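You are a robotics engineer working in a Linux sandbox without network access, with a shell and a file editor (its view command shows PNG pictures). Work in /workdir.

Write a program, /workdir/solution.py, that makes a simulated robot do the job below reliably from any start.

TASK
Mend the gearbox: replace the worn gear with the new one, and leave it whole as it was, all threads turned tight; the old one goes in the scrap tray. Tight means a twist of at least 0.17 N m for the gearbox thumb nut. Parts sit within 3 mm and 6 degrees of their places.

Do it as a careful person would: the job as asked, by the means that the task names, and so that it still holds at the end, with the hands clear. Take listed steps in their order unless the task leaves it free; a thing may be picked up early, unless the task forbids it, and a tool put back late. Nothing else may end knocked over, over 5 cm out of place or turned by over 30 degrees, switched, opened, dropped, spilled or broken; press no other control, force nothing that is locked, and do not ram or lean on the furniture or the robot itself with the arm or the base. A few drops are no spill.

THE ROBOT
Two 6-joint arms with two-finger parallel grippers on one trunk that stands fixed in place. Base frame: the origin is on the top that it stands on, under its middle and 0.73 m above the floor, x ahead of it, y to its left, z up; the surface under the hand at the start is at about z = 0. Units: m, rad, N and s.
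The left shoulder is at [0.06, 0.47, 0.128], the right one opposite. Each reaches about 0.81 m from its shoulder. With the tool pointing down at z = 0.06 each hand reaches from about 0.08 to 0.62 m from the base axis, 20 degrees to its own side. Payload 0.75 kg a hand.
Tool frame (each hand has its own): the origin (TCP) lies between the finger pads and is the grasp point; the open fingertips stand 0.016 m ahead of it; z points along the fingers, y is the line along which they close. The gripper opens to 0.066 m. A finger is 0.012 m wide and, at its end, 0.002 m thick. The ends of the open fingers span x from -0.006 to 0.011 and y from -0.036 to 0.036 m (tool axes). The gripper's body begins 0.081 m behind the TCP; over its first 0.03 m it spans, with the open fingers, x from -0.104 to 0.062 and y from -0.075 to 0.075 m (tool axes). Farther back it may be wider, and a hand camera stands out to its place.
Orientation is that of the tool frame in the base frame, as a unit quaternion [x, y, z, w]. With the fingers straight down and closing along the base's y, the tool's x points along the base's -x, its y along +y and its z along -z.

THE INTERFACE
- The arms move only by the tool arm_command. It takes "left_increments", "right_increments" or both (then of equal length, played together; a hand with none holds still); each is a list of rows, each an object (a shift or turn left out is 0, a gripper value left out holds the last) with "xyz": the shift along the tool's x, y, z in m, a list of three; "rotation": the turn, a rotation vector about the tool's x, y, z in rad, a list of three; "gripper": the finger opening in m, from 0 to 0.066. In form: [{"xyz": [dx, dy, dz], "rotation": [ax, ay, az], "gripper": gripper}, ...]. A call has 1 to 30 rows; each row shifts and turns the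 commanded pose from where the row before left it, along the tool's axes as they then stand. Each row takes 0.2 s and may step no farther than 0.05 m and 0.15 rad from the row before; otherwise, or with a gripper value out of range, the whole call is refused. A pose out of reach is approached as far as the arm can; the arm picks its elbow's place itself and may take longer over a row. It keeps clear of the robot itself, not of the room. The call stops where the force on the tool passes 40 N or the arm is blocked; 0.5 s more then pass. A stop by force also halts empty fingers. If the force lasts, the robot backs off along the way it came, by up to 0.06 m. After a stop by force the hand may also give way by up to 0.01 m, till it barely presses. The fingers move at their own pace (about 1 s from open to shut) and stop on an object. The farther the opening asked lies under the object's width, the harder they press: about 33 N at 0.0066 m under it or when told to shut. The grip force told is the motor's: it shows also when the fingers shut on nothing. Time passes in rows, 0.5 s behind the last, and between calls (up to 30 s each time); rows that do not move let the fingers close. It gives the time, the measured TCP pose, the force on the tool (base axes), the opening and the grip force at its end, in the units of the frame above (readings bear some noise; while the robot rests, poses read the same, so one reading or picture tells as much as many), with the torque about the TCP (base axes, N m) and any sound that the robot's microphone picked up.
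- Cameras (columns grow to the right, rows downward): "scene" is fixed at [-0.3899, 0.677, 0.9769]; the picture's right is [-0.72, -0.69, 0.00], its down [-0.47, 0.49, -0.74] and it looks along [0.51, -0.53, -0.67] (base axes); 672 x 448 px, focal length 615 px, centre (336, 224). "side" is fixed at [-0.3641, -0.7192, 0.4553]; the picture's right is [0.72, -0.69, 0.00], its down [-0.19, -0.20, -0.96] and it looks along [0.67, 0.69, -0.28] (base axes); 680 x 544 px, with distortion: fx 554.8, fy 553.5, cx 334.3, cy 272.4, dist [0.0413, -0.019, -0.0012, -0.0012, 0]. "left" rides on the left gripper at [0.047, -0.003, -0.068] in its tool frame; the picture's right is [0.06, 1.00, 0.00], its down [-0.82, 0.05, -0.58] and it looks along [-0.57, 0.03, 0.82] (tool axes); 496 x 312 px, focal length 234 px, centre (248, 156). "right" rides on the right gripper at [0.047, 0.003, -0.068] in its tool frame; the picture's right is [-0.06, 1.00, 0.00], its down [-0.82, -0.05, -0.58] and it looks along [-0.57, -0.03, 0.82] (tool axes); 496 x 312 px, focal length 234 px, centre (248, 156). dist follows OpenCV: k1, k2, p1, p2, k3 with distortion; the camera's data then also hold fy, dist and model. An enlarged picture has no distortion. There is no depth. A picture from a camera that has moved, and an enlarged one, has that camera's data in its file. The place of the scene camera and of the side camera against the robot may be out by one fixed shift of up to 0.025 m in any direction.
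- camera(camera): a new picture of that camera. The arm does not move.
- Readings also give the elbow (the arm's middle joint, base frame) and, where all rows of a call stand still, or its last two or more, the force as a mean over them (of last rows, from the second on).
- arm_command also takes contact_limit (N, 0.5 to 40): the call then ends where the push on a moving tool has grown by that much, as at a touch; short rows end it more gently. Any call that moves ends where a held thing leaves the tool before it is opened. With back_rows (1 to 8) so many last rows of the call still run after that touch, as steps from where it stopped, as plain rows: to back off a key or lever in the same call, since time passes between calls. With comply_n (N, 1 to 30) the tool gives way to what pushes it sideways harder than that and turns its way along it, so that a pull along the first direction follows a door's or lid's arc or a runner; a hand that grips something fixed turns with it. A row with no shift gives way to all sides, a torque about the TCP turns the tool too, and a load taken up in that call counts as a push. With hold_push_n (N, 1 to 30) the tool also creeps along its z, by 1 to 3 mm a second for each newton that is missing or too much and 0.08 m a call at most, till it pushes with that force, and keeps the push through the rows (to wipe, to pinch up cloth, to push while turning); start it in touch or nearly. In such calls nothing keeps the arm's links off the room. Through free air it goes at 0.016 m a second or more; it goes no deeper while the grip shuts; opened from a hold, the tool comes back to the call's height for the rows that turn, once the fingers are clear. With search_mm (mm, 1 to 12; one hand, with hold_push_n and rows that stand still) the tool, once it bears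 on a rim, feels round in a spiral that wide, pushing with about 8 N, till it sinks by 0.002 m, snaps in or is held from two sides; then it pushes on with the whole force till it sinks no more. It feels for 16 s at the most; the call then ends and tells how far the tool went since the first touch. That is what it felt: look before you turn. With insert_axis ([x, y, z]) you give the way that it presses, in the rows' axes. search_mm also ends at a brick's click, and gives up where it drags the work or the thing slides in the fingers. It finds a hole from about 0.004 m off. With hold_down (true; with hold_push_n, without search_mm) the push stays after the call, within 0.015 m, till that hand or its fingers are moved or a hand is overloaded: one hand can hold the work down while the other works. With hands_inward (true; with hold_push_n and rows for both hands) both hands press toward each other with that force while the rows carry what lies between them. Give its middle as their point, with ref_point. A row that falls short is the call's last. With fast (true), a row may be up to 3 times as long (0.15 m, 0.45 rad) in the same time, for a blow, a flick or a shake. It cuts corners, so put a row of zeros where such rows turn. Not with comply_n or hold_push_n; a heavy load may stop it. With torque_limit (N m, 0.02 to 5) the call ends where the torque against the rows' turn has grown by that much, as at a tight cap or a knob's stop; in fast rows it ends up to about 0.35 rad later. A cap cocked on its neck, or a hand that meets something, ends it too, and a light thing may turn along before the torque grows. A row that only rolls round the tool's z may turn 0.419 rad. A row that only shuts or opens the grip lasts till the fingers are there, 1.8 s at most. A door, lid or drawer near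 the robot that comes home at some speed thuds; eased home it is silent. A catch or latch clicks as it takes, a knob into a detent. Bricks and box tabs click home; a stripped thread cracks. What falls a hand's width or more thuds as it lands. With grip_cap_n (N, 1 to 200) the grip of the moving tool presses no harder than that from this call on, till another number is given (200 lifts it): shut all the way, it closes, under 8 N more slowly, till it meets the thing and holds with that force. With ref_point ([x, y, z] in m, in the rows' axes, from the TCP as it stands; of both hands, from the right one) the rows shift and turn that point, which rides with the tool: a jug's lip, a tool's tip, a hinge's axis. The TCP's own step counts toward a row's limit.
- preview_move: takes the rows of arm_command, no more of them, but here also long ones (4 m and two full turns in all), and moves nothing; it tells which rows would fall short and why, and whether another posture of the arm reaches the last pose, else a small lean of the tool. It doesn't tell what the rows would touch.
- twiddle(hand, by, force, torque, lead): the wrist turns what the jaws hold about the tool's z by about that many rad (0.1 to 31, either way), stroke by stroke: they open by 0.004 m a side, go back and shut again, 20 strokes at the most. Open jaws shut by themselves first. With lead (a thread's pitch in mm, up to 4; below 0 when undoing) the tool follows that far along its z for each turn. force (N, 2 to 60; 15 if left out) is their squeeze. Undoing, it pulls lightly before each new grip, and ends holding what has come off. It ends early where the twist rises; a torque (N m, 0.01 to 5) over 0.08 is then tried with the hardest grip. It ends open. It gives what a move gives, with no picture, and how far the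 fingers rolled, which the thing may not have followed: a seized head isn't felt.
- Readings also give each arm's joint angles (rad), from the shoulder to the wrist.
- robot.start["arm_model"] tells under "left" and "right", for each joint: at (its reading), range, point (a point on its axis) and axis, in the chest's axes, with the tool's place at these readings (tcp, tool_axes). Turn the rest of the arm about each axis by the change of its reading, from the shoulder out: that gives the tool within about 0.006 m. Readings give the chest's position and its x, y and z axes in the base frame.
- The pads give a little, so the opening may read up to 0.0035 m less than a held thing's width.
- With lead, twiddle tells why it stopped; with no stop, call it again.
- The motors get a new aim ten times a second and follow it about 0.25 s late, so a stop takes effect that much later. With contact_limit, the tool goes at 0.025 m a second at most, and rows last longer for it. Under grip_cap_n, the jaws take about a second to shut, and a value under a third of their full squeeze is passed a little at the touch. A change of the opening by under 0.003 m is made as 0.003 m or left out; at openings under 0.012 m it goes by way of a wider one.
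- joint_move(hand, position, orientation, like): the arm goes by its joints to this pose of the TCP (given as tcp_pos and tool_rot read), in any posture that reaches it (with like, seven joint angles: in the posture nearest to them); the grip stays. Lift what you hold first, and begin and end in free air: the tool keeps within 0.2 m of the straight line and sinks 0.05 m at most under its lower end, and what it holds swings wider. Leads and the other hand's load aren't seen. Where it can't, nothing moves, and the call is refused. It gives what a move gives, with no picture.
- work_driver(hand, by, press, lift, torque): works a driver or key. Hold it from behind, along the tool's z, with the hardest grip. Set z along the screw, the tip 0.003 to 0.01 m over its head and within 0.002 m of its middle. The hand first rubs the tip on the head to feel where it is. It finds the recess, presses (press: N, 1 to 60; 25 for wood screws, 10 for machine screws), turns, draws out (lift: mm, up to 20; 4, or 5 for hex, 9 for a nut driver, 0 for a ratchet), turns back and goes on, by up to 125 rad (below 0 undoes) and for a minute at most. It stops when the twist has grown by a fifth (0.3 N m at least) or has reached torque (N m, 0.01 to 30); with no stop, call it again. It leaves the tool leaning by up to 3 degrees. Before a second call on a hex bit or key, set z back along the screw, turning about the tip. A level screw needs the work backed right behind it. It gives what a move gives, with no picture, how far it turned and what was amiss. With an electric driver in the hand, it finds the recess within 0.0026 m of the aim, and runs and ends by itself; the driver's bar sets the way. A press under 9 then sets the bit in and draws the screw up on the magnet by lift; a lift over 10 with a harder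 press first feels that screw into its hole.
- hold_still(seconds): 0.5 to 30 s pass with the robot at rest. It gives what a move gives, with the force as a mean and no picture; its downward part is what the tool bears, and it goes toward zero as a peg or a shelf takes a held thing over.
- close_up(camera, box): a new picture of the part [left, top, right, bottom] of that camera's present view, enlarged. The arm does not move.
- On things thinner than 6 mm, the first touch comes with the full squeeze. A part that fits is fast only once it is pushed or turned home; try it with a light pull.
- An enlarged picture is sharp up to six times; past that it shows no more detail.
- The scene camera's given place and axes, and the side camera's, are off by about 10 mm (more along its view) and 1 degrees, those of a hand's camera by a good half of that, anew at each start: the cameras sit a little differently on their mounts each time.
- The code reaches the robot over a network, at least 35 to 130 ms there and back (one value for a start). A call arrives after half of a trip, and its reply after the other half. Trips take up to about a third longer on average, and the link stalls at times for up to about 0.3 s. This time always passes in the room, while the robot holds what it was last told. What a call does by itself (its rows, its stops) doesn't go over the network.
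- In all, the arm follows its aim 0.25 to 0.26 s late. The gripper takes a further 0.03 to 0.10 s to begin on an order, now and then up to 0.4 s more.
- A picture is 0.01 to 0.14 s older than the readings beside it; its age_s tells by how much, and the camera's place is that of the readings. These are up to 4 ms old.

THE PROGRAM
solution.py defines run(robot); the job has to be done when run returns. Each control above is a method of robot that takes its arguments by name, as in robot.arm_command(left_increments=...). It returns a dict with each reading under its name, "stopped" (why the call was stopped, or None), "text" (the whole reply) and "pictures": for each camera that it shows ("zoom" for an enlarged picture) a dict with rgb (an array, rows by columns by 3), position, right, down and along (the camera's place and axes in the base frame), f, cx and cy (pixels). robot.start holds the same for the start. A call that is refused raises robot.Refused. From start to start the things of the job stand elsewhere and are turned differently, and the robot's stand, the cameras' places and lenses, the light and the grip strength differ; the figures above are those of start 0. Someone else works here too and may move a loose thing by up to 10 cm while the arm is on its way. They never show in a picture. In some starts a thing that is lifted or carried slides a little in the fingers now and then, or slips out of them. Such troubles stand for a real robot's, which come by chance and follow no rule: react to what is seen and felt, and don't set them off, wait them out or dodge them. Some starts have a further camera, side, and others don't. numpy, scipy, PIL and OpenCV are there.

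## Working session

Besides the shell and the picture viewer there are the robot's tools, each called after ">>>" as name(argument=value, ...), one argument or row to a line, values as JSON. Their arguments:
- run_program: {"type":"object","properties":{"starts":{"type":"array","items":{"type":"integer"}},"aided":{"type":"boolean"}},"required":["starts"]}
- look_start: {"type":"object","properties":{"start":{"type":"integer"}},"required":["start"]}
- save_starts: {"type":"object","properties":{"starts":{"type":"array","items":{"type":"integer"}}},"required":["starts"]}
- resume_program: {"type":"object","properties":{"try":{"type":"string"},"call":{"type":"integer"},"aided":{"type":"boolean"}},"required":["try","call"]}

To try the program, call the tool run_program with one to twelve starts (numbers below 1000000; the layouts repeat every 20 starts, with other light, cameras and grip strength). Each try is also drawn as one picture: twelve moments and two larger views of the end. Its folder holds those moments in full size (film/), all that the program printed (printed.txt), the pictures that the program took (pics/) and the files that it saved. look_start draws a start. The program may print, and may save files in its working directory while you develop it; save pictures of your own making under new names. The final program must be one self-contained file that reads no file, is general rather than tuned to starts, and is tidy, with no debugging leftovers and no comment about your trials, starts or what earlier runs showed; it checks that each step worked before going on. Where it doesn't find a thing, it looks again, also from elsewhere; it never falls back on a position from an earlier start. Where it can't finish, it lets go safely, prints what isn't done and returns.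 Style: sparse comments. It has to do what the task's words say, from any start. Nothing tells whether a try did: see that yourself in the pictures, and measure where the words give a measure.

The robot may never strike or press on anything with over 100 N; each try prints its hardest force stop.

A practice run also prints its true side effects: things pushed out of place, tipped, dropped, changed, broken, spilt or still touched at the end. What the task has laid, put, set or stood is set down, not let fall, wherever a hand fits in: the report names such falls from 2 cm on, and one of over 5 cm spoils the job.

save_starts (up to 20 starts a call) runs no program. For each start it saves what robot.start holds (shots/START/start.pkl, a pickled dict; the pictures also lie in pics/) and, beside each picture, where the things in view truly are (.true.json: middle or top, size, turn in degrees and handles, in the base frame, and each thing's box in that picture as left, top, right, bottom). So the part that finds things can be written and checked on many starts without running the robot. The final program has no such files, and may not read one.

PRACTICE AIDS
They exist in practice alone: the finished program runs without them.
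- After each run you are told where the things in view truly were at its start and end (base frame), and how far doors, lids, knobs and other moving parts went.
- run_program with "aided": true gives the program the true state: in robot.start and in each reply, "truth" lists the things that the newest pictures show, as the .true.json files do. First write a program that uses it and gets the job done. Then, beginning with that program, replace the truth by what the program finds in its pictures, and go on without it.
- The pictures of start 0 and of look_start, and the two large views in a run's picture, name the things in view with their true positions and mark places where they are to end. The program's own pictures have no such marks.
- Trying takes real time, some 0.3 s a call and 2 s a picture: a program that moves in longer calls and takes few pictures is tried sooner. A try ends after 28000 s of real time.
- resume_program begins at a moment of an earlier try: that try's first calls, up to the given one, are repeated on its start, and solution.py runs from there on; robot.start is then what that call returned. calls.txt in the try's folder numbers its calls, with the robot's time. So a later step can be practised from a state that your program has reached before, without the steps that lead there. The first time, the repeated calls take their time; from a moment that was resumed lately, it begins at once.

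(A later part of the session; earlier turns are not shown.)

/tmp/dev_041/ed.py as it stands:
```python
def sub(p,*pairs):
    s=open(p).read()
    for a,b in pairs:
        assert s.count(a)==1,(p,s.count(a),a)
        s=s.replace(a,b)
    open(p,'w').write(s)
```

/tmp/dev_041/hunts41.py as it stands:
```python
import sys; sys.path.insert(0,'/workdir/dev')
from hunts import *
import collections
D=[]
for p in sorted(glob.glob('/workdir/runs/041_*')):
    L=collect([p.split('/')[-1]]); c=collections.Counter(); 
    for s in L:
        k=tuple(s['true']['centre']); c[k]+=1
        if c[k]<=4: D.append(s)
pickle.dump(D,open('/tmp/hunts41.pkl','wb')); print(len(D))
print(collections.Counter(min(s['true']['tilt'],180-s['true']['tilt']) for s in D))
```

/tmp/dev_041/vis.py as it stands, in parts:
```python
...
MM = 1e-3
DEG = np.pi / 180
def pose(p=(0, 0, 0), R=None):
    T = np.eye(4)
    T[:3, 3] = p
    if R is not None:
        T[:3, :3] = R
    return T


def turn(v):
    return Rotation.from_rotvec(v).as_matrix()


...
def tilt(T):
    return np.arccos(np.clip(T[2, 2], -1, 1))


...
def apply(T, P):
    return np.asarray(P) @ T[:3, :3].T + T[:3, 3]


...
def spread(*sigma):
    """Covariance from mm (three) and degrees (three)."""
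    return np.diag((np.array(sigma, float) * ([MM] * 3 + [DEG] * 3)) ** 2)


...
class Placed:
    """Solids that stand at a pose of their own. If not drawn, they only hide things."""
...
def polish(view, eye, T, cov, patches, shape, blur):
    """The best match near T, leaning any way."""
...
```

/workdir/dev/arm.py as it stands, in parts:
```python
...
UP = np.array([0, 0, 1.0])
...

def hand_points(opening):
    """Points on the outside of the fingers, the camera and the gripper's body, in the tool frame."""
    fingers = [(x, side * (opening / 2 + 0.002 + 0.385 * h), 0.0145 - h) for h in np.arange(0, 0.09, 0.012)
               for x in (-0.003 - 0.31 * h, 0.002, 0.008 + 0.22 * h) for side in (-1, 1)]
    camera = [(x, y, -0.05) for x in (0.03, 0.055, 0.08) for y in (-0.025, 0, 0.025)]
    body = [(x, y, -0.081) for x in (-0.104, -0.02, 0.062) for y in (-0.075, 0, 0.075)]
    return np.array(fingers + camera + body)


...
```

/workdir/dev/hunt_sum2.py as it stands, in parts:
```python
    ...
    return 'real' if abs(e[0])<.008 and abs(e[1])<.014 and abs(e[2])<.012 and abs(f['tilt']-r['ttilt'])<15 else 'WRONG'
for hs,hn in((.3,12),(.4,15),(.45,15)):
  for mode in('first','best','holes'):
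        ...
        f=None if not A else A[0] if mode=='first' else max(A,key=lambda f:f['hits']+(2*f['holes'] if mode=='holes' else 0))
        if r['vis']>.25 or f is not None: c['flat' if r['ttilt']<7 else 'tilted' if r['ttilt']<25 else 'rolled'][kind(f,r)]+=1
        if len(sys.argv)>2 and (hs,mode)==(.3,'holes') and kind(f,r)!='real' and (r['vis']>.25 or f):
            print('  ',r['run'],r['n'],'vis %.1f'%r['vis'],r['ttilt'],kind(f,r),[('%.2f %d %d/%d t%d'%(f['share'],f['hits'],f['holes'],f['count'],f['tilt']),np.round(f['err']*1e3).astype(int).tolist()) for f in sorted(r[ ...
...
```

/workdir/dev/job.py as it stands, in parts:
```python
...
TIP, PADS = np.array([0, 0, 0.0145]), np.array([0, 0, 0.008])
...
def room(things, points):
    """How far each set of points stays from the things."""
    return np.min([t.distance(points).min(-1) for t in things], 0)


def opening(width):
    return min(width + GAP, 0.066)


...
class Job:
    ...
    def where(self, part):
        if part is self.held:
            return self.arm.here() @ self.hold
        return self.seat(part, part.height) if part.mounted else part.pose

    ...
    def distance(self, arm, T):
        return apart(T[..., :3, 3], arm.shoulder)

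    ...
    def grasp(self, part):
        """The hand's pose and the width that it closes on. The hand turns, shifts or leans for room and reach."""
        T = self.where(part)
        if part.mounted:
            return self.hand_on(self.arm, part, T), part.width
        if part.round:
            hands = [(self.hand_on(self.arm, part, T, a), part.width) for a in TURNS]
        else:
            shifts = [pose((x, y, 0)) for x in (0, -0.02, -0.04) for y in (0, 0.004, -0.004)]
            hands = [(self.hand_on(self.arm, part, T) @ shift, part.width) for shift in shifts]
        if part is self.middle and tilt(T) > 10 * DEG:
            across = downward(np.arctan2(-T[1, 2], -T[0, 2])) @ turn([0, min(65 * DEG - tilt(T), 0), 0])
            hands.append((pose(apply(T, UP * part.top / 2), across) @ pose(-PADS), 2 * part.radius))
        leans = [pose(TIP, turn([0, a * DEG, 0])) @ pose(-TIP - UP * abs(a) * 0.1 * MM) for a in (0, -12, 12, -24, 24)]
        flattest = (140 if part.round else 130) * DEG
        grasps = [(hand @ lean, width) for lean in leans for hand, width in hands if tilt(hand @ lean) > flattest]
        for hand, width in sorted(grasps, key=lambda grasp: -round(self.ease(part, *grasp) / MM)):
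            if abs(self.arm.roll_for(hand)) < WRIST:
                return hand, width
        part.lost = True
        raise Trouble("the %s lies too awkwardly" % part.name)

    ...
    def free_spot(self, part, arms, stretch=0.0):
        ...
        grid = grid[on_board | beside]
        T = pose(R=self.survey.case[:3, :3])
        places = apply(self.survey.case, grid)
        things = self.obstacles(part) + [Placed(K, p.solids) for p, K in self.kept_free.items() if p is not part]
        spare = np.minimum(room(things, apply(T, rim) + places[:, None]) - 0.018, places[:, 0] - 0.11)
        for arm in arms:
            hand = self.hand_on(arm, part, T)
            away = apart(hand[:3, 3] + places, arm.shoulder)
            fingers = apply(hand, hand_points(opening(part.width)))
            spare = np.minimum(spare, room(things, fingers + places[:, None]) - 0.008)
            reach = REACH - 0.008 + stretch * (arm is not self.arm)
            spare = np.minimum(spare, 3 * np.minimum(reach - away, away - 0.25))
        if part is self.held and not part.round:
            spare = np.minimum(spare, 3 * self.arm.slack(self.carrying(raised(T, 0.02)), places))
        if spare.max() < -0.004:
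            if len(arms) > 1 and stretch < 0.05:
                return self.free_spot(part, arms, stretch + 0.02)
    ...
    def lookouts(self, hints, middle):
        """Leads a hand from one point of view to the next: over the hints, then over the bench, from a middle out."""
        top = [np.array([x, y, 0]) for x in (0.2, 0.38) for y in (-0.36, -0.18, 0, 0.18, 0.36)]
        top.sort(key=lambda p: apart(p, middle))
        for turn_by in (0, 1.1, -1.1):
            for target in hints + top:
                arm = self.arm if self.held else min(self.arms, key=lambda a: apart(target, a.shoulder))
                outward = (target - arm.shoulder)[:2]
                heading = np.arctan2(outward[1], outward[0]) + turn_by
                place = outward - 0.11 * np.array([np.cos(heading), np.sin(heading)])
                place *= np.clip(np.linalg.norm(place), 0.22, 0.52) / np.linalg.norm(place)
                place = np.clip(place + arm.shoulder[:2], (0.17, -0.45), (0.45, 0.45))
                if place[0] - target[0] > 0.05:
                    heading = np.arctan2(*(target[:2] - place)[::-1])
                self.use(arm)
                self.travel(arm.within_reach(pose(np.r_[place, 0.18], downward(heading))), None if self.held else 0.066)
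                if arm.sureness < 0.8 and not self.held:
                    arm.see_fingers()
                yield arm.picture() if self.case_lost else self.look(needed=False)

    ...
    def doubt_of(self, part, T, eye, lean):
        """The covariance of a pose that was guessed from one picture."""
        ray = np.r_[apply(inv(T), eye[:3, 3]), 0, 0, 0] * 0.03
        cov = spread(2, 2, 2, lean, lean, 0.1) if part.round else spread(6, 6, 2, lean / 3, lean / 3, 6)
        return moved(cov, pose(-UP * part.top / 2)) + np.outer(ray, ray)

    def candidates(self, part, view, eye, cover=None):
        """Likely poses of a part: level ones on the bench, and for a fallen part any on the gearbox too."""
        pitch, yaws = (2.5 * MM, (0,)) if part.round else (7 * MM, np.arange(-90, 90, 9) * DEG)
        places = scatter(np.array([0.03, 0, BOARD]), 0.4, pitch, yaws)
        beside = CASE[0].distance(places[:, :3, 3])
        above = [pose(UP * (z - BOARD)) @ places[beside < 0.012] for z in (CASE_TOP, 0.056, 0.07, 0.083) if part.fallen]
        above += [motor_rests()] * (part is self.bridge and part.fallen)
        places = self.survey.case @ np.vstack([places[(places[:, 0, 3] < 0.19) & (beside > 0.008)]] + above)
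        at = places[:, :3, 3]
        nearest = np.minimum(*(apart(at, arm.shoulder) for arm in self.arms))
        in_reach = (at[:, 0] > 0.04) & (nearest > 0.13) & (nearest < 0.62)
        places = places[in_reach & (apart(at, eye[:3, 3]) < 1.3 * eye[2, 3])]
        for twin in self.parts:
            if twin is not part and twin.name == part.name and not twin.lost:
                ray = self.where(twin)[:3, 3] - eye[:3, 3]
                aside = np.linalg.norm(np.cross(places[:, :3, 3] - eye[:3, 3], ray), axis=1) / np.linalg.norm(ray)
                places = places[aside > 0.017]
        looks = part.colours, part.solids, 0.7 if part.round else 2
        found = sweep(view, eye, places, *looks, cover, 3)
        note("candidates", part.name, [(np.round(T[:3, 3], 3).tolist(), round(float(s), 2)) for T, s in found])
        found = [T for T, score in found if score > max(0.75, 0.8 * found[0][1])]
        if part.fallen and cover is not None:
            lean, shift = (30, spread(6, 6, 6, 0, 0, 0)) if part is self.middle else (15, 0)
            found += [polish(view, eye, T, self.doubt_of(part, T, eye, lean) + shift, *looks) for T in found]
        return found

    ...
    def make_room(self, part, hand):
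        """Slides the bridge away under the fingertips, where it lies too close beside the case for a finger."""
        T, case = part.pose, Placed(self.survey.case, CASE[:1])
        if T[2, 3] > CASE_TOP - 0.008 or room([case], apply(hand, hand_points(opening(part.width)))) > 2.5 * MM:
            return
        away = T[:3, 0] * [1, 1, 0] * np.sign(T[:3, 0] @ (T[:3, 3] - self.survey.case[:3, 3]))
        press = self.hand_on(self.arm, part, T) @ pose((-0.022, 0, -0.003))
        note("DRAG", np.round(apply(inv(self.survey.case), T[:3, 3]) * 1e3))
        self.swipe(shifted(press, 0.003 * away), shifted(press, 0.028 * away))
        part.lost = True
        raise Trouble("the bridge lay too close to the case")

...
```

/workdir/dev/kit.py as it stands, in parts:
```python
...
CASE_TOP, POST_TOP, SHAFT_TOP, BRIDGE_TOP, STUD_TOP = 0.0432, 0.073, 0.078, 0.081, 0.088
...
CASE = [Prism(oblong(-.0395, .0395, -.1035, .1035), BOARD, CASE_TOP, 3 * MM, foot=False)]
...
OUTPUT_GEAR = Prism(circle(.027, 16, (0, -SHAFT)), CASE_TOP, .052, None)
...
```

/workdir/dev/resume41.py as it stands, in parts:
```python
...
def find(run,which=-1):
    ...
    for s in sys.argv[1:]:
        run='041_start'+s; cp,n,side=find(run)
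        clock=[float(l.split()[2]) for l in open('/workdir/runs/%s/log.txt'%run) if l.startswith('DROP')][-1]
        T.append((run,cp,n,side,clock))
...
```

```bash
cd /workdir; cat runs/047_*/log.txt | grep -c '^DROP'; cat runs/047_*/log.txt | grep '^TROUBLE' | cut -d' ' -f3- | cut -c1-60 | sort | uniq -c | sort -rn; for s in 253 259 262; do echo == $s; grep -v '^    ' runs/047_start$s/log.txt | awk '{a[NR]=$0; if(/^DROP/) last=NR} END{for(i=last;i<=NR;i++) print a[i]}' | grep -v '^ look' | grep -v 'see  ..._bridge . ...\.. 0\.[01]' | head -n 16 | cut -c1-170; done; grep -E '^(DROP|TROUBLE|DRAG|TIP)' runs/047_start263/log.txt | tail -n 14 | cut -c1-150;  grep -E '^(DROP|TROUBLE|DRAG|TIP)' runs/047_start255/log.txt | grep -B4 force | cut -c1-150
```

```text
111
    111 dropped on purpose
     19 the bridge sat askew in the fingers
     11 the bridge lay too close to the case
      6 there is no room for the bridge
      3 the bridge stood on its edge
      3 the bridge is not where it was
      3 stopped in row 3 (right hand): the force on the tool passed 
      1 the hand does not get to its place
      1 stopped in row 5 (right hand): the held thing left the tool
      1 stopped in row 4 (right hand): the held thing left the tool
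      1 stopped in row 4 (left hand): the held thing left the tool
== 253
DROP bridge 587.0 [ 31.  14. 118.] roll -24 G [ 0.172 -0.064] [([0.228, -0.058, 0.04], 33, -77.0)]
TROUBLE 587.0 dropped on purpose
candidates bridge [([0.216, -0.056, 0.036], 1.05), ([0.22, -0.096, 0.036], 0.98), ([0.216, -0.036, 0.036], 0.86)]
candidates bridge [([0.229, 0.005, 0.009], 1.11), ([0.223, -0.048, 0.028], 1.0), ([0.222, 0.026, 0.009], 0.91)]
 see  370_bridge r 599.8 0.22 39 col 0.80 moved [ 30.6 -18.5   7.8  -0.6 -10.6  -2.4] at [235.6 -29.9   1.2] tilt 10.6 [([0.228, -0.058, 0.04], 33)]
 see  370_bridge r 599.8 0.27 56 col 0.80 moved [ 4.7 -4.9  1.6 -6.4  2.4 -6.3] at [225.9 -53.9  26.4] tilt 13.9 [([0.228, -0.058, 0.04], 33)]
 see  370_bridge r 599.8 0.22 39 col 0.87 moved [ 27.3 -17.6   1.2  -2.2  -3.9  -0.2] at [228.8  -5.4   7.8] tilt 4.4 [([0.228, -0.058, 0.04], 33)]
 see  370_bridge r 599.8 0.23 43 col 0.75 moved [ 26.  -20.8  12.4   5.9  -8.8   0.1] at [239.2 -35.4  -5.2] tilt 10.6 [([0.228, -0.058, 0.04], 33)]
 see  370_bridge r 599.8 0.25 50 col 0.80 moved [11.1 -1.7 -6.   0.9 -0.8  0.9] at [225.1 -38.1  23.7] tilt 12.7 [([0.228, -0.058, 0.04], 33)]
 see  370_bridge r 599.8 0.20 31 col 0.88 moved [-12.7   9.3  -7.2   5.9   3.5   2.4] at [220.7  47.6  10.9] tilt 18.9 [([0.228, -0.058, 0.04], 33)]
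candidates upright bridge [([0.236, -0.03, 0.009], 0.72), ([0.229, -0.065, 0.009], 0.7), ([0.229, -0.009, 0.009], 0.66)]
candidates bridge [([0.229, 0.005, 0.009], 1.14), ([0.227, -0.048, 0.028], 0.98), ([0.236, -0.03, 0.009], 0.92)]
 see  372_bridge r 608.8 0.22 39 col 0.81 moved [ 28.1 -12.6   0.3  -4.2   0.4   1.3] at [231.5 -25.4   8.8] tilt 4.2 [([0.228, -0.058, 0.04], 33)]
 see  372_bridge r 608.8 0.28 60 col 0.78 moved [-3.2  1.8  4.3 -5.7  0.6 -2.7] at [226.3 -44.   23.7] tilt 14.5 [([0.228, -0.058, 0.04], 33)]
 see  372_bridge r 608.8 0.28 57 col 0.79 moved [  9.8 -16.2  26.5   5.2 -10.6  -0.8] at [247.9 -44.3 -17.5] tilt 11.8 [([0.228, -0.058, 0.04], 33)]
 see  372_bridge r 608.8 0.29 53 col 0.81 moved [ 21.1 -18.8  14.4   2.7  -6.6   0.5] at [244.1 -12.5 -16.7] tilt 15.9 [([0.228, -0.058, 0.04], 33)]
== 259
DROP bridge 459.3 [153.  32. 115.] roll -51 G [0.275 0.039] [([0.466, 0.06, 0.011], 28, -90.0)]
TROUBLE 459.3 dropped on purpose
candidates bridge [([0.122, 0.143, 0.009], 0.96), ([0.122, 0.164, 0.009], 0.88), ([0.128, -0.074, 0.009], 0.88)]
candidates bridge [([0.458, 0.064, 0.009], 1.02), ([0.458, 0.092, 0.009], 0.88), ([0.458, 0.043, 0.009], 0.84)]
 see  279_bridge l 472.8 0.47 125 col 1.00 moved [-1.9  3.3 -4.1 -5.5 -1.3 -1.8] at [461.9  65.3  13.1] tilt 5.6 [([0.466, 0.06, 0.011], 28)]
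HOLES 11 60
 see  279_bridge l 472.8 0.46 123 col 1.00 moved [-17.8 -19.  -11.9  -5.3   3.1  -3.6] at [456.2  66.6  21.1] tilt 6.1 [([0.466, 0.06, 0.011], 28)]
HOLES 5 60
 see  279_bridge l 472.8 0.47 126 col 0.99 moved [ 27.5  18.3 -17.1  -2.2   1.9  -1.8] at [453.1  76.2  25.8] tilt 2.9 [([0.466, 0.06, 0.011], 28)]
HOLES 9 57
 see  279_bridge l 472.8 0.45 119 col 1.00 moved [-4.3  3.1  6.4  2.  -0.7  1.1] at [451.9  69.8  27.4] tilt 7.7 [([0.466, 0.06, 0.011], 28)]
HOLES 6 60
 see  279_bridge l 472.8 0.37 98 col 0.99 moved [-28.1 -32.8 -15.6 -10.2  -7.7  -4.5] at [434.4  67.1  52.6] tilt 12.2 [([0.466, 0.06, 0.011], 28)]
 see  279_bridge l 472.8 0.44 115 col 1.00 moved [-8.4  3.5 10.9 -0.8 -4.6  2.7] at [449.7  70.8  30.6] tilt 8.9 [([0.466, 0.06, 0.011], 28)]
HOLES 5 60
candidates upright bridge [([0.437, 0.093, 0.009], 0.64), ([0.437, 0.065, 0.009], 0.63), ([0.451, 0.134, 0.009], 0.59)]
== 262
DROP bridge 351.2 [ -3.   0. 112.] roll -28 G [ 0.171 -0.113] [([0.05, -0.139, 0.012], 9, -69.0)]
TROUBLE 351.2 dropped on purpose
candidates bridge [([0.185, 0.131, 0.009], 0.9), ([0.06, -0.002, 0.009], 0.88), ([0.262, 0.132, 0.009], 0.86)]
candidates bridge [([0.047, -0.135, 0.009], 0.66), ([0.054, -0.156, 0.009], 0.57), ([0.221, -0.085, 0.009], 0.56)]
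candidates upright bridge [([0.355, -0.211, 0.009], 0.55), ([0.117, -0.142, 0.009], 0.54), ([0.347, -0.015, 0.009], 0.52)]
candidates bridge [([0.221, 0.139, 0.009], 1.08), ([0.242, 0.139, 0.009], 1.06), ([0.263, 0.139, 0.009], 0.94)]
 see  199_bridge l 371.7 0.51 105 col 0.29 moved [ -5.4 -45.5 -11.4  -1.8   6.1   0.9] at [180.1 117.6  19.6] tilt 6.4 [([0.05, -0.139, 0.012], 9)]
HOLES 5 48
 see  199_bridge l 371.7 0.51 116 col 0.19 moved [ -5.2 -45.9 -11.7  -2.    6.2   0.7] at [200.7 117.8  19.8] tilt 6.5 [([0.05, -0.139, 0.012], 9)]
 see  199_bridge l 371.7 0.30 78 col 1.00 moved [ 28.5 -42.7 -21.2   7.7  -2.6   4.2] at [212.6 150.4  29.5] tilt 8.1 [([0.05, -0.139, 0.012], 9)]
 see  199_bridge l 371.7 0.33 84 col 1.00 moved [ 14.4 -32.   -4.7   7.3  -4.7   0.7] at [186.9 156.4  39.8] tilt 23.0 [([0.05, -0.139, 0.012], 9)]
 see  199_bridge l 371.7 0.39 108 col 1.00 moved [-1.1 -1.7  1.3  9.3 -2.7  1.1] at [231.4 152.4  34.3] tilt 29.4 [([0.05, -0.139, 0.012], 9)]
 see  199_bridge l 371.7 0.58 136 col 1.00 moved [-21.2  22.1  17.8   6.8  -3.9  -1.2] at [294.7 133.8   6.7] tilt 35.1 [([0.05, -0.139, 0.012], 9)]
HOLES 0 58
candidates upright bridge [([0.235, 0.139, 0.009], 1.21), ([0.214, 0.139, 0.009], 1.13), ([0.256, 0.139, 0.009], 0.94)]
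 see  199_upright l 371.7 0.55 83 col 0.33 moved [-23.2   3.3  23.2  -1.1   2.4   0.1] at [246.7 118.4 -14.1] tilt 2.6 []
DROP bridge 732.7 [ 48. -37. 118.] roll -27 G [ 0.225 -0.012] [([0.292, -0.052, 0.039], 90, -87.0)]
TROUBLE 732.7 dropped on purpose
TIP OVER [ 0.292 -0.057  0.009] -0.014 0.0034243792856542134
TROUBLE 878.4 the bridge stood on its edge
DROP bridge 958.0 [ 86. -70. 118.] roll -51 G [ 0.224 -0.012] [([0.308, -0.087, 0.013], 180, -80.0)]
TROUBLE 958.0 dropped on purpose
DROP bridge 1018.3 [ -4.  -4. 114.] roll -50 G [ 0.224 -0.012] [([0.16, -0.028, 0.023], 90, -88.0)]
TROUBLE 1018.3 dropped on purpose
TIP OVER [ 0.157 -0.031  0.009] 0.014 0.0034938653956574956
TROUBLE 1050.3 the bridge stood on its edge
DROP bridge 1112.6 [ 26. -23. 120.] roll -21 G [ 0.224 -0.011] [([0.258, -0.042, 0.056], 48, -96.0)]
TROUBLE 1112.6 dropped on purpose
TROUBLE 1253.2 the bridge is not where it was
TROUBLE 1288.8 stopped in row 3 (right hand): the force on the tool passed its limit at 49 N (the readings are from after the stop)
DROP bridge 998.7 [-79.  -1. 118.] roll -49 G [ 0.326 -0.015] [([0.242, -0.021, 0.013], 0, -84.0)]
TROUBLE 998.7 dropped on purpose
DROP bridge 1052.7 [  4.   1. 114.] roll 48 G [ 0.326 -0.015] [([0.369, -0.02, 0.047], 5, -95.0)]
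TROUBLE 1052.7 dropped on purpose
TROUBLE 1091.0 stopped in row 3 (right hand): the force on the tool passed its limit at 44 N (the readings are from after the stop)
```

```bash
cd /workdir; grep -v '^    ' runs/047_start253/log.txt | grep -B9 -m1 'no room' | cut -c1-170; for s in 255 263; do echo == $s; grep -v '^    [ws]' runs/047_start$s/log.txt | grep -B7 -m1 'TROUBLE.*force' | cut -c1-170; done;  grep -v '^    [ws]' runs/047_start263/log.txt | grep -B6 'TROUBLE 1288' | cut -c1-170
```

```text
 see  382_upright r 671.8 0.54 48 col 0.69 moved [ 6.4  3.5 -0.6 -0.2 -0.5 11.3] at [216.2 -40.7   9.5] tilt 0.6 []
 look 384 r 685.5 0.28 47 surprise [-1.3  2.8  3.6 -0.9 -0.1 -0.1] at [147.9 -28.  173.7] G [172.2 -63.6   0.1] m [ 1.1 -0.1 -0.1  0.4]
candidates bridge [([0.223, -0.048, 0.028], 1.07), ([0.222, -0.023, 0.043], 0.89), ([0.215, -0.002, 0.056], 0.83)]
 see  384_bridge r 685.5 0.72 122 col 0.69 moved [ 3.4 -2.9  4.8 -8.   1.4 -1.9] at [223.5 -52.   23.2] tilt 17.2 [([0.228, -0.058, 0.04], 33)]
HOLES 20 40
 see  387_bridge r 694.1 0.52 120 col 0.88 moved [ -6.   -0.6  -9.5 -10.5   2.7   5.2] at [225.6 -53.1  34.3] tilt 22.5 [([0.228, -0.058, 0.04], 33)]
 see  390_bridge r 699.5 0.83 103 col 0.62 moved [ 4.1  3.4  0.5 -8.1  1.1 -3.4] at [223.8 -57.9  35.5] tilt 29.5 [([0.228, -0.058, 0.04], 33)]
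GRIP bridge 703.2 0.0273 [ 0.3 -0.9  0.5 -2.8  0.6  2.9]
HOLD bridge [37.5  0.  10.8] 24.0
TROUBLE 704.6 there is no room for the bridge
== 255
 look 644 r 1067.4 0.41 233 surprise [ 0.9  0.6  0.7 -0.3  0.2  0.1] at [-58.2 -92.2 185.3] G [326.2 -15.3   0.3] m [ 0.7 -0.1 -0.   0.1]
candidates bridge [([0.381, -0.015, 0.028], 1.35), ([0.381, 0.009, 0.028], 1.1), ([0.362, -0.03, 0.056], 1.01)]
 see  644_bridge r 1067.4 0.67 115 col 1.00 moved [  7.5   4.8 -12.5   3.2  10.1   7.9] at [373.2 -19.1  40.4] tilt 2.5 [([0.369, -0.02, 0.047], 5)]
HOLES 44 60
 see  646_bridge r 1073.6 0.82 127 col 0.75 moved [ 1.9  2.8 -2.5 -3.2  0.4 -0. ] at [370.7 -20.4  43.2] tilt 3.2 [([0.369, -0.02, 0.047], 5)]
 see  649_bridge r 1077.4 0.80 127 col 0.75 moved [ 0.6  0.1  0.9 -4.   0.3  0.7] at [371.  -20.7  42.2] tilt 4.0 [([0.369, -0.02, 0.047], 5)]
    STOP 1091.0 stopped in row 3 (right hand): the force on the tool passed its limit at 44 N (the readings are from after the stop); the commanded pose is now the measur
TROUBLE 1091.0 stopped in row 3 (right hand): the force on the tool passed its limit at 44 N (the readings are from after the stop)
== 263
 look 190 r 347.3 0.44 223 surprise [-0.9  0.5  1.3 -0.4 -0.4 -0. ] at [  -2.9 -122.1  182.6] G [224.  -12.4  -0.2] m [ 1.   0.  -0.   0.2]
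candidates bridge [([0.271, -0.037, 0.028], 1.23), ([0.275, -0.017, 0.028], 1.11), ([0.26, -0.069, 0.056], 1.05)]
 see  190_bridge r 347.3 0.55 120 col 1.00 moved [  2.1   0.5 -13.3   6.4   9.    3.9] at [269.7 -38.3  41.3] tilt 3.8 [([0.269, -0.042, 0.047], 3)]
HOLES 33 60
 see  192_bridge r 353.0 0.67 98 col 0.75 moved [ 2.3  0.7 -2.3 -4.   1.   0.3] at [268.4 -40.4  43.6] tilt 0.4 [([0.269, -0.042, 0.047], 3)]
 see  195_bridge r 356.9 0.70 105 col 0.75 moved [ 1.1 -1.5 -2.5 -3.4  0.6  1.9] at [269.5 -42.6  45.4] tilt 4.0 [([0.269, -0.042, 0.047], 3)]
    STOP 365.7 stopped in row 3 (right hand): the force on the tool passed its limit at 49 N (the readings are from after the stop); the commanded pose is now the measure
TROUBLE 365.7 stopped in row 3 (right hand): the force on the tool passed its limit at 49 N (the readings are from after the stop)
candidates bridge [([0.267, -0.041, 0.043], 1.33), ([0.281, 0.001, 0.009], 1.16), ([0.26, -0.069, 0.056], 1.08)]
 see  639_bridge r 1268.0 0.59 130 col 1.00 moved [-1.4 -0.7  1.3  2.4 -1.1 -1.1] at [267.9 -40.2  41.9] tilt 2.6 [([0.269, -0.043, 0.047], 4)]
HOLES 35 60
 see  641_bridge r 1274.8 0.68 108 col 0.75 moved [ 1.6  0.9 -2.4 -2.1  0.6  0.2] at [266.4 -41.7  44.3] tilt 2.1 [([0.269, -0.043, 0.047], 4)]
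 see  644_bridge r 1278.9 0.72 106 col 0.75 moved [ 0.6  0.5 -0.5 -3.6  0.6  0.9] at [266.  -42.3  44.6] tilt 3.8 [([0.269, -0.043, 0.047], 4)]
    STOP 1288.8 stopped in row 3 (right hand): the force on the tool passed its limit at 49 N (the readings are from after the stop); the commanded pose is now the measur
TROUBLE 1288.8 stopped in row 3 (right hand): the force on the tool passed its limit at 49 N (the readings are from after the stop)
```

```bash
cd /workdir; python3 - <<'E'
import sys; sys.path.insert(0,'dev')
from ed import sub
sub('dev/arm.py',('def hand_points(opening):','def hand_points(opening, pitch=0.003):'),('np.arange(0, 0.09, 0.012)','np.arange(0, 0.09, pitch)'))
sub('dev/job.py',
('fingers = apply(hand, hand_points(opening(part.width)))','fingers = apply(hand, hand_points(opening(part.width), 0.012))'),
('''        leans = [pose(TIP, turn([0, a * DEG, 0])) @ pose(-TIP - UP * abs(a) * 0.1 * MM) for a in (0, -12, 12, -24, 24)]
        flattest = (140 if part.round else 130) * DEG
        grasps = [(hand @ lean, width) for lean in leans for hand, width in hands if tilt(hand @ lean) > flattest]
''','''        angles, flattest = ((0, -12, 12, -24, 24), 140 * DEG) if part.round else ((0, -12, -24), 130 * DEG)
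        leans = [pose(TIP, turn([0, a * DEG, 0])) @ pose(-TIP - UP * abs(a) * 0.1 * MM) for a in angles]
        grasps = [(hand @ lean, width) for lean in leans for hand, width in hands if tilt(hand @ lean) > flattest]
'''),
('''        """Slides the bridge away under the fingertips, where it lies too close beside the case for a finger."""
        T, case = part.pose, Placed(self.survey.case, CASE[:1])
        if T[2, 3] > CASE_TOP - 0.008 or room([case], apply(hand, hand_points(opening(part.width)))) > 2.5 * MM:
            return
''','''        """Slides the bridge away under the fingertips, where it lies too close beside the gearbox for a finger."""
        T, case = part.pose, Placed(self.survey.case, [CASE[0], OUTPUT_GEAR])
        things = [case] + [Placed(self.where(p), p.solids) for p in self.parts if p.mounted]
        amidst = case.distance(T[:3, 3] * [1, 1, 0] + UP * 0.025) < -0.008
        if amidst or room(things, apply(hand, hand_points(opening(part.width)))) > 0.5 * MM:
            return
'''),
('too close to the case','too close to the gearbox'),
('''        top = [np.array([x, y, 0]) for x in (0.2, 0.38) for y in (-0.36, -0.18, 0, 0.18, 0.36)]
''','''        top = [np.array([x, y, 0]) for x in (0.2, 0.38) for y in (-0.36, -0.18, 0, 0.18, 0.36)]
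        top += [np.array([0.08, y, 0]) for y in (-0.16, 0.16)]
'''))
E
sed -i 's/041_\*/047_*/; s/hunts41.pkl/hunts47.pkl/; s/c\[k\]<=4/c[k]<=(7 if 20<s["true"]["tilt"]<160 else 1 if min(s["true"]["tilt"],180-s["true"]["tilt"])<3 and s["n"]%3==0 else 0 if min(s["true"]["tilt"],180-s["true"]["tilt"])<3 else 2)/' dev/hunts41.py; timeout 400 python3 dev/hunts41.py
```

```text
125
Counter({0: 23, 90: 13, 11: 12, 10: 8, 3: 8, 13: 8, 33: 7, 35: 7, 38: 7, 28: 7, 48: 7, 12: 6, 9: 4, 5: 2, 4: 2, 14: 2, 1: 1, 31: 1})
```

```bash
cd /workdir; (timeout 570 python3 dev/hunt_eval2.py /tmp/hunts47.pkl cur 0 2 & timeout 570 python3 dev/hunt_eval2.py /tmp/hunts47.pkl cur 1 2; wait); sed -i "s/for hs,hn in((.3,12),(.4,15),(.45,15))/for hs,hn in((.4,15),)/; s/==(.3,'holes')/==(.4,'first')/; s/if r\['vis'\]>.25 or f is not None/if r['ttilt']<80 and (r['vis']>.25 or f is not None)/; s/and kind(f,r)!='real' and/and r['ttilt']<80 and kind(f,r)!='real' and/" dev/hunt_sum2.py; python3 dev/hunt_sum2.py cur v | cut -c1-150
```

```text
125 views, mean time 8.6
   047_start253 370 vis 0.8 33 none [('0.26 52 3/60 t14', [8, 3, -8]), ('0.25 47 2/53 t10', [15, 3, -13])]
   047_start253 372 vis 0.8 33 none [('0.39 109 14/60 t33', [-10, 31, 10]), ('0.42 97 0/36 t51', [7, 9, -19])]
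   047_start253 374 vis 0.8 33 none [('0.29 57 1/56 t17', [44, 7, -30]), ('0.25 49 3/60 t12', [13, 9, -10])]
   047_start253 376 vis 0.8 33 none [('0.32 72 4/60 t12', [3, 2, -5]), ('0.28 63 6/60 t17', [8, 6, -8])]
   047_start253 378 vis 0.8 33 none [('0.27 58 4/60 t13', [9, 5, -8]), ('0.30 54 3/55 t27', [23, 13, -16])]
   047_start253 380 vis 0.8 33 none [('0.35 94 6/60 t16', [-9, -6, 9]), ('0.35 93 4/60 t16', [-26, -13, 21])]
   047_start253 382 vis 0.8 33 none [('0.35 96 3/60 t32', [-5, 15, 3]), ('0.42 80 0/44 t47', [10, 15, -18])]
   047_start254 463 vis 0.7 35 none [('0.42 115 12/60 t29', [18, -53, -18]), ('0.43 106 15/60 t33', [20, -24, -17])]
   047_start254 476 vis 0.7 35 none [('0.56 152 22/60 t35', [-2, 2, 0]), ('0.50 117 13/60 t32', [11, -1, -11])]
   047_start258 202 vis 1.0 38 none [('0.39 82 11/60 t20', [5, 2, -5]), ('0.35 67 11/60 t19', [6, 2, -6])]
   047_start258 206 vis 0.9 38 none [('0.41 90 12/60 t20', [1, 0, -4]), ('0.41 90 12/60 t20', [1, 1, -4])]
   047_start258 210 vis 0.9 38 none [('0.39 87 11/60 t20', [2, 0, -3]), ('0.38 86 11/60 t20', [3, 0, -3])]
   047_start258 214 vis 0.9 38 none [('0.43 94 12/60 t20', [1, 0, -3]), ('0.42 93 12/60 t20', [1, 0, -3])]
   047_start258 219 vis 0.9 38 none [('0.58 160 0/60 t32', [98, 255, 49]), ('0.50 138 0/60 t29', [78, 263, 46])]
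   047_start258 222 vis 0.7 38 none [('0.38 90 17/48 t37', [-7, 52, 7]), ('0.42 80 10/48 t19', [-1, 2, -2])]
   047_start258 224 vis 0.9 38 none [('0.40 81 10/60 t21', [15, 15, -6]), ('0.37 85 0/60 t42', [-18, 33, 1])]
   047_start259 279 vis 1.0 28 none [('0.47 125 14/60 t6', [-5, 1, 3]), ('0.47 131 5/60 t19', [23, -45, -12])]
   047_start259 288 vis 1.0 28 none [('0.44 118 5/60 t2', [-27, -30, 12]), ('0.42 117 3/60 t6', [-23, -15, 10])]
   047_start259 291 vis 1.0 28 none [('0.48 133 6/60 t3', [-25, 14, 6]), ('0.46 126 5/60 t7', [-41, 24, 12])]
   047_start259 293 vis 0.3 28 none [('0.38 78 0/60 t10', [-217, -14, -111]), ('0.34 71 0/60 t31', [-237, -29, -87])]
   047_start261 401 vis 0.9 31 none [('0.28 71 11/60 t19', [41, 4, -31]), ('0.29 70 2/60 t14', [-1, 1, -2])]
   047_start262 196 vis 0.6 9 none []
   047_start263 593 vis 1.0 48 none [('0.27 28 0/16 t20', [27, 17, -18]), ('0.27 27 0/16 t25', [34, 18, -21])]
   047_start263 595 vis 1.0 48 none [('0.33 70 3/44 t23', [13, 15, -9]), ('0.28 33 1/17 t24', [26, 18, -15])]
   047_start263 597 vis 1.0 48 none [('0.30 35 1/19 t22', [20, 14, -13]), ('0.18 25 1/31 t15', [15, 66, -10])]
   047_start263 599 vis 1.0 48 none [('0.25 22 0/17 t18', [38, 39, -24]), ('0.14 16 0/27 t10', [15, 60, -12])]
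   047_start263 602 vis 1.0 48 none [('0.69 106 27/36 t56', [22, 5, -6]), ('0.37 84 0/60 t39', [6, 2, -8])]
   047_start263 605 vis 0.5 48 none [('0.32 39 2/36 t7', [2, -1, -1]), ('0.24 29 1/24 t20', [6, 3, -6])]
   047_start263 607 vis 1.0 48 none [('0.17 33 5/57 t2', [2, -4, -6]), ('0.10 27 1/60 t0', [-29, -1, -92])]
   047_start264 239 vis 1.0 13 none [('0.75 209 20/60 t13', [-4, 5, 5]), ('0.75 209 20/60 t13', [-4, 5, 5])]
0.4 15 first {'flat': {'real': 36}, 'rolled': {'none': 28, 'real': 5}, 'tilted': {'real': 37, 'none': 2}}
0.4 15 best {'flat': {'real': 33, 'WRONG': 3}, 'rolled': {'none': 28, 'real': 5}, 'tilted': {'real': 36, 'WRONG': 1, 'none': 2}}
0.4 15 holes {'flat': {'real': 33, 'WRONG': 3}, 'rolled': {'none': 28, 'real': 5}, 'tilted': {'real': 36, 'WRONG': 1, 'none': 2}}
```

```bash
cd /workdir; python3 - <<'E'
import sys; sys.path.insert(0,'dev')
from ed import sub
sub('dev/job.py',('''            lean, shift = (30, spread(6, 6, 6, 0, 0, 0)) if part is self.middle else (15, 0)
            found += [polish(view, eye, T, self.doubt_of(part, T, eye, lean) + shift, *looks) for T in found]
''','''            more = {self.middle: spread(6, 6, 6, 26, 26, 0), self.bridge: spread(0, 6, 5, 0, 25, 0)}.get(part, 0)
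            found += [polish(view, eye, T, self.doubt_of(part, T, eye, 15) + more, *looks) for T in found]
'''))
E
(timeout 575 python3 dev/hunt_eval2.py /tmp/hunts47.pkl roll 0 2 & timeout 575 python3 dev/hunt_eval2.py /tmp/hunts47.pkl roll 1 2; wait); python3 dev/hunt_sum2.py roll v | cut -c1-150
```

```text
125 views, mean time 7.7
   047_start253 370 vis 0.8 33 none [('0.47 78 0/39 t53', [13, 12, -24]), ('0.26 52 3/60 t14', [8, 3, -8])]
   047_start253 372 vis 0.8 33 none [('0.39 109 14/60 t33', [-10, 31, 10]), ('0.39 97 0/45 t52', [4, 9, -16])]
   047_start253 374 vis 0.8 33 none [('0.50 92 0/36 t52', [14, 13, -24]), ('0.25 49 3/60 t12', [13, 9, -10])]
   047_start253 376 vis 0.8 33 none [('0.44 98 0/36 t51', [-5, -5, -12]), ('0.32 72 4/60 t12', [3, 2, -5])]
   047_start253 378 vis 0.8 33 none [('0.37 69 0/48 t56', [-1, -29, -17]), ('0.27 58 4/60 t13', [9, 5, -8])]
   047_start253 380 vis 0.8 33 none [('0.35 93 4/60 t16', [-26, -13, 21]), ('0.44 82 2/39 t64', [-27, -5, -4])]
   047_start253 382 vis 0.8 33 none [('0.35 96 3/60 t32', [-5, 15, 3]), ('0.43 75 1/37 t47', [8, 2, -18])]
   047_start254 463 vis 0.7 35 none [('0.46 117 12/60 t25', [37, 5, -27]), ('0.46 116 11/60 t25', [36, 5, -26])]
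   047_start254 476 vis 0.7 35 none [('0.56 152 22/60 t35', [-2, 2, 0]), ('0.39 88 20/60 t17', [38, -72, -38])]
   047_start258 202 vis 1.0 38 none [('0.35 67 11/60 t19', [6, 2, -6]), ('0.54 82 0/39 t50', [11, 8, -17])]
   047_start258 206 vis 0.9 38 none [('0.42 90 12/60 t20', [2, 1, -4]), ('0.35 70 11/60 t19', [6, 2, -6])]
   047_start258 210 vis 0.9 38 none [('0.36 77 11/60 t19', [4, 0, -4]), ('0.49 79 0/48 t48', [37, 11, -30])]
   047_start258 214 vis 0.9 38 none [('0.47 112 0/43 t49', [14, 4, -18]), ('0.38 82 12/60 t19', [3, 1, -4])]
   047_start258 219 vis 0.9 38 none [('0.73 203 53/60 t58', [73, 240, 25]), ('0.50 139 0/60 t31', [73, 265, 44])]
   047_start258 222 vis 0.7 38 none [('0.38 90 17/48 t37', [-7, 52, 7]), ('0.39 85 0/60 t45', [-17, -10, -4])]
   047_start258 224 vis 0.9 38 none [('0.37 85 0/60 t42', [-18, 33, 1]), ('0.45 83 0/49 t40', [35, 26, -19])]
   047_start258 522 vis 1.0 11 none [('0.67 182 15/60 t23', [7, 2, -8]), ('0.66 182 11/60 t16', [11, 2, -15])]
   047_start259 279 vis 1.0 28 none [('0.74 204 56/60 t59', [16, -13, -28]), ('0.73 204 56/60 t59', [13, -13, -26])]
   047_start259 288 vis 1.0 28 none [('0.76 211 55/60 t55', [32, 19, -34]), ('0.75 209 54/60 t55', [27, 14, -31])]
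   047_start259 291 vis 1.0 28 none [('0.75 209 54/60 t50', [11, -12, -22]), ('0.48 133 6/60 t3', [-25, 14, 6])]
   047_start259 293 vis 0.3 28 none [('0.80 223 48/60 t91', [-248, -53, -182]), ('0.78 178 49/60 t91', [-249, -51, -179])]
   047_start262 196 vis 0.6 9 none []
   047_start263 593 vis 1.0 48 none [('0.30 75 0/60 t28', [-1, 10, -2]), ('0.29 65 1/60 t24', [8, 1, -7])]
   047_start263 595 vis 1.0 48 none [('0.26 46 2/35 t24', [13, -26, -10]), ('0.28 37 1/29 t22', [19, 53, -11])]
   047_start263 597 vis 1.0 48 none [('0.23 37 1/26 t22', [54, 88, -31]), ('0.30 32 1/17 t23', [28, 17, -17])]
   047_start263 599 vis 1.0 48 none [('0.20 18 0/20 t15', [38, 61, -24]), ('0.14 16 0/27 t10', [15, 60, -12])]
   047_start263 602 vis 1.0 48 none [('0.69 106 27/36 t56', [22, 5, -6]), ('0.33 65 0/59 t38', [9, 0, -8])]
   047_start263 605 vis 0.5 48 none [('0.32 39 2/36 t7', [2, -1, -1]), ('0.23 30 1/36 t19', [2, 0, 0])]
   047_start263 607 vis 1.0 48 none [('0.17 33 5/57 t2', [2, -4, -6]), ('0.17 27 4/45 t71', [8, 8, -7])]
   047_start264 239 vis 1.0 13 none [('0.75 209 20/60 t13', [-4, 5, 5]), ('0.75 209 20/60 t13', [-4, 5, 5])]
   047_start264 570 vis 1.0 13 none [('0.74 197 54/60 t62', [-41, 2, 23]), ('0.55 151 22/60 t14', [5, -7, -6])]
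0.4 15 first {'flat': {'real': 36}, 'rolled': {'none': 27, 'real': 6}, 'tilted': {'real': 35, 'none': 4}}
0.4 15 best {'flat': {'real': 34, 'WRONG': 2}, 'rolled': {'none': 27, 'real': 6}, 'tilted': {'real': 34, 'none': 4, 'WRONG': 1}}
0.4 15 holes {'flat': {'real': 34, 'WRONG': 2}, 'rolled': {'none': 27, 'real': 6}, 'tilted': {'real': 35, 'none': 4}}
```

```bash
cd /workdir; python3 - <<'E'
import sys; sys.path.insert(0,'dev')
from ed import sub
sub('dev/job.py',('''            more = {self.middle: spread(6, 6, 6, 26, 26, 0), self.bridge: spread(0, 6, 5, 0, 25, 0)}.get(part, 0)
            found += [polish(view, eye, T, self.doubt_of(part, T, eye, 15) + more, *looks) for T in found]
''','''            lean, shift = (30, spread(6, 6, 6, 0, 0, 0)) if part is self.middle else (15, 0)
            found += [polish(view, eye, T, self.doubt_of(part, T, eye, lean) + shift, *looks) for T in found]
'''))
s=open('dev/resume41.py').read()
s=s.replace("run='041_start'+s; cp,n,side=find(run)","s,k=(s.split(':')+[-1])[:2]; k=int(k); run=s.replace('_','_start'); cp,n,side=find(run,k)").replace("if l.startswith('DROP')][-1]","if l.startswith('DROP')][k]")
open('dev/resume41.py','w').write(s)
E
grep '^DROP' runs/047_start263/log.txt | head -3; python3 dev/resume41.py 047_263:1 047_262 047_253; timeout 300 python3 dev/mock.py 0 7 2>&1 | tail -n 4 | cut -c1-150
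```

```text
DROP bridge 260.9 [ 31. -24. 112.] roll 21 G [ 0.224 -0.013] [([0.288, -0.044, 0.029], 9, -88.0)]
DROP bridge 335.6 [ 23. -27. 119.] roll -50 G [ 0.224 -0.013] [([0.269, -0.042, 0.047], 3, -102.0)]
DROP bridge 439.7 [ 96. -80. 120.] roll -41 G [ 0.224 -0.012] [([0.329, -0.092, 0.013], 0, -91.0)]
[('047_start263', 't0on', 182, 'right', 335.6), ('047_start262', 't0on', 187, 'right', 351.2), ('047_start253', 't2on', 362, 'right', 587.0)]
The gearbox is mended.
0 t 561 calls 232 pics 113 far 0.536 room (np.float64(0.0144), 97, array([0.265, 0.155, 0.022])) short [] l:thumb(90,120) r:thumb(0,-149) l:bridge(150
The gearbox is mended.
7 t 523 calls 220 pics 107 far 0.545 room (np.float64(0.0065), 234, array([0.175, 0.063, 0.036])) short [] r:thumb(90,20) r:thumb(90,-89) r:bridge(150
```

>>> resume_program(
  try="047_start263",
  call=182,
  aided=true,
)

```text
start 263: the program ran to its end; ended at 470 s after 74 calls; force stops 0; side effects: none; picture: runs/048_start263/film.png
truly, at the start (base frame, m): output gear middle [0.225, -0.051, 0.048], turned -90.0 degrees; new gear middle [0.273, -0.228, 0.019], turned -110.0 degrees; middle gear middle [0.225, -0.015, 0.058], turned -90.0 degrees; bearing bridge middle [0.225, -0.015, 0.077], turned -90.0 degrees; gearbox thumb nut middle [0.225, 0.073, 0.089], turned -90.0 degrees; gearbox thumb nut middle [0.225, -0.103, 0.089], turned -90.0 degrees; worn gear middle [0.225, 0.021, 0.053], turned -90.0 degrees; scrap top [0.225, 0.163, 0.013], turned -90.0 degrees; scrap tray middle [0.225, 0.163, 0.02], turned -90.0 degrees; gearbox leaflet middle [0.525, -0.015, 0.133], turned -90.0 degrees; gearbox case middle [0.25, -0.015, 0.049], turned -90.0 degrees; gearbox board middle [0.26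, -0.015, 0.005], turned -90.0 degrees; dust cloth middle [0.401, 0.374, 0.001], its own corners [[0.268, 0.51, 0.002], [0.264, 0.25, 0.001], [0.527, 0.243, 0.001], [0.53, 0.503, 0.002]], 100% lying open
truly, at the end (base frame, m): output gear middle [0.225, -0.051, 0.048], turned -90.0 degrees; new gear middle [0.273, -0.228, 0.019], turned -110.0 degrees; middle gear middle [0.225, -0.015, 0.058], turned -91.0 degrees; bearing bridge middle [0.225, -0.015, 0.077], turned -90.0 degrees; gearbox thumb nut middle [0.335, 0.104, 0.018], turned -119.0 degrees; gearbox thumb nut middle [0.137, -0.155, 0.018], turned -79.0 degrees; worn gear middle [0.225, 0.021, 0.053], turned -90.0 degrees; scrap top [0.225, 0.163, 0.013], turned -90.0 degrees; gearbox case middle [0.25, -0.015, 0.049], turned -90.0 degrees; gearbox board middle [0.26, -0.015, 0.005], turned -90.0 degrees; scrap tray middle [0.225, 0.163, 0.02], turned -90.0 degrees; dust cloth middle [0.401, 0.374, 0.001], its own corners [[0.268, 0.51, 0.002], [0.264, 0.25, 0.001], [0.527, 0.243, 0.001], [0.53, 0.503, 0.002]], 100% lying open; gearbox leaflet middle [0.525, -0.015, 0.133], turned -90.0 degrees
Trying again: the bridge lay too close to the gearbox
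Trying again: the bridge lay too close to the gearbox
Trying again: the bridge sat askew in the fingers
[([0.225, -0.015, 0.077], 0, -90.0)] [([0.25, -0.015, 0.049], 0, -90.0)] [([0.25, -0.015, 0.049], 0, -90.0)]
```

>>> resume_program(
  try="047_start262",
  call=187,
  aided=true,
)

```text
start 262: the program ran to its end; ended at 489 s after 64 calls; force stops 0; side effects: none; picture: runs/049_start262/film.png
truly, at the start (base frame, m): output gear middle [0.175, -0.151, 0.048], turned -90.0 degrees; new gear middle [0.267, -0.354, 0.015], turned -6.0 degrees; middle gear middle [0.175, -0.115, 0.058], turned -90.0 degrees; bearing bridge middle [0.175, -0.115, 0.077], turned -90.0 degrees; gearbox thumb nut middle [0.175, -0.027, 0.089], turned -90.0 degrees; gearbox thumb nut middle [0.175, -0.203, 0.089], turned -90.0 degrees; worn gear middle [0.175, -0.079, 0.053], turned -90.0 degrees; scrap top [0.175, 0.063, 0.013], turned -90.0 degrees; scrap tray middle [0.175, 0.063, 0.02], turned -90.0 degrees; gearbox case middle [0.2, -0.115, 0.049], turned -90.0 degrees; gearbox board middle [0.21, -0.115, 0.005], turned -90.0 degrees; gearbox leaflet middle [0.481, -0.131, 0.133], turned -88.0 degrees; dust cloth middle [0.351, 0.274, 0.001], its own corners [[0.218, 0.41, 0.002], [0.214, 0.15, 0.001], [0.477, 0.143, 0.001], [0.48, 0.403, 0.002]], 100% lying open
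truly, at the end (base frame, m): output gear middle [0.175, -0.151, 0.048], turned -90.0 degrees; new gear middle [0.267, -0.354, 0.015], turned -6.0 degrees; middle gear middle [0.175, -0.115, 0.058], turned -90.0 degrees; bearing bridge middle [0.175, -0.116, 0.077], turned -90.0 degrees; gearbox thumb nut middle [0.217, -0.263, 0.018], turned -87.0 degrees; gearbox thumb nut middle [0.338, -0.31, 0.018], turned -79.0 degrees; worn gear middle [0.174, -0.079, 0.053], turned -90.0 degrees; scrap top [0.175, 0.063, 0.013], turned -90.0 degrees; gearbox case middle [0.199, -0.115, 0.049], turned -90.0 degrees; gearbox board middle [0.21, -0.115, 0.005], turned -90.0 degrees; scrap tray middle [0.175, 0.063, 0.02], turned -90.0 degrees; dust cloth middle [0.351, 0.274, 0.001], its own corners [[0.218, 0.41, 0.002], [0.214, 0.15, 0.001], [0.477, 0.143, 0.001], [0.48, 0.403, 0.002]], 100% lying open; gearbox leaflet middle [0.481, -0.131, 0.133], turned -88.0 degrees
Trying again: the bridge sat askew in the fingers
[([0.175, -0.116, 0.077], 0, -90.0)] [([0.199, -0.115, 0.049], 0, -90.0)] [([0.199, -0.115, 0.049], 0, -90.0)]
```

>>> resume_program(
  try="047_start253",
  call=362,
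  aided=true,
)

```text
start 253: the program ran to its end; ended at 796 s after 81 calls; force stops 0; side effects: none; picture: runs/050_start253/film.png
truly, at the start (base frame, m): output gear middle [0.175, -0.101, 0.048], turned -90.0 degrees; new gear middle [0.305, -0.162, 0.019], turned -110.0 degrees; middle gear middle [0.175, -0.065, 0.058], turned -90.0 degrees; bearing bridge middle [0.175, -0.065, 0.077], turned -90.0 degrees; gearbox thumb nut middle [0.175, 0.023, 0.089], turned -90.0 degrees; gearbox thumb nut middle [0.175, -0.153, 0.089], turned -90.0 degrees; worn gear middle [0.175, -0.029, 0.053], turned -90.0 degrees; scrap top [0.175, 0.113, 0.013], turned -90.0 degrees; gearbox leaflet middle [0.48, -0.063, 0.133], turned -91.0 degrees; gearbox case middle [0.2, -0.065, 0.049], turned -90.0 degrees; gearbox board middle [0.21, -0.065, 0.005], turned -90.0 degrees; scrap tray middle [0.175, 0.113, 0.02], turned -90.0 degrees; dust cloth middle [0.351, 0.324, 0.001], its own corners [[0.218, 0.46, 0.002], [0.214, 0.2, 0.001], [0.477, 0.193, 0.001], [0.48, 0.453, 0.002]], 100% lying open
truly, at the end (base frame, m): output gear middle [0.175, -0.101, 0.048], turned -90.0 degrees; new gear middle [0.314, -0.163, 0.019], turned -111.0 degrees; middle gear middle [0.175, -0.065, 0.058], turned -91.0 degrees; bearing bridge middle [0.175, -0.064, 0.077], turned -90.0 degrees; gearbox thumb nut middle [0.284, 0.128, 0.018], turned -169.0 degrees; gearbox thumb nut middle [0.254, -0.203, 0.018], turned -82.0 degrees; worn gear middle [0.175, -0.029, 0.053], turned -90.0 degrees; scrap top [0.175, 0.113, 0.013], turned -90.0 degrees; gearbox case middle [0.2, -0.065, 0.049], turned -90.0 degrees; gearbox board middle [0.21, -0.065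, 0.005], turned -90.0 degrees; scrap tray middle [0.175, 0.113, 0.02], turned -90.0 degrees; dust cloth middle [0.351, 0.324, 0.001], its own corners [[0.218, 0.46, 0.002], [0.214, 0.2, 0.001], [0.477, 0.193, 0.001], [0.48, 0.453, 0.002]], 100% lying open; gearbox leaflet middle [0.48, -0.063, 0.133], turned -91.0 degrees
Trying again: the bridge lay too close to the gearbox
Trying again: the bridge sat askew in the fingers
[([0.175, -0.064, 0.077], 0, -90.0)] [([0.2, -0.065, 0.049], 0, -90.0)] [([0.2, -0.065, 0.049], 0, -90.0)]
```

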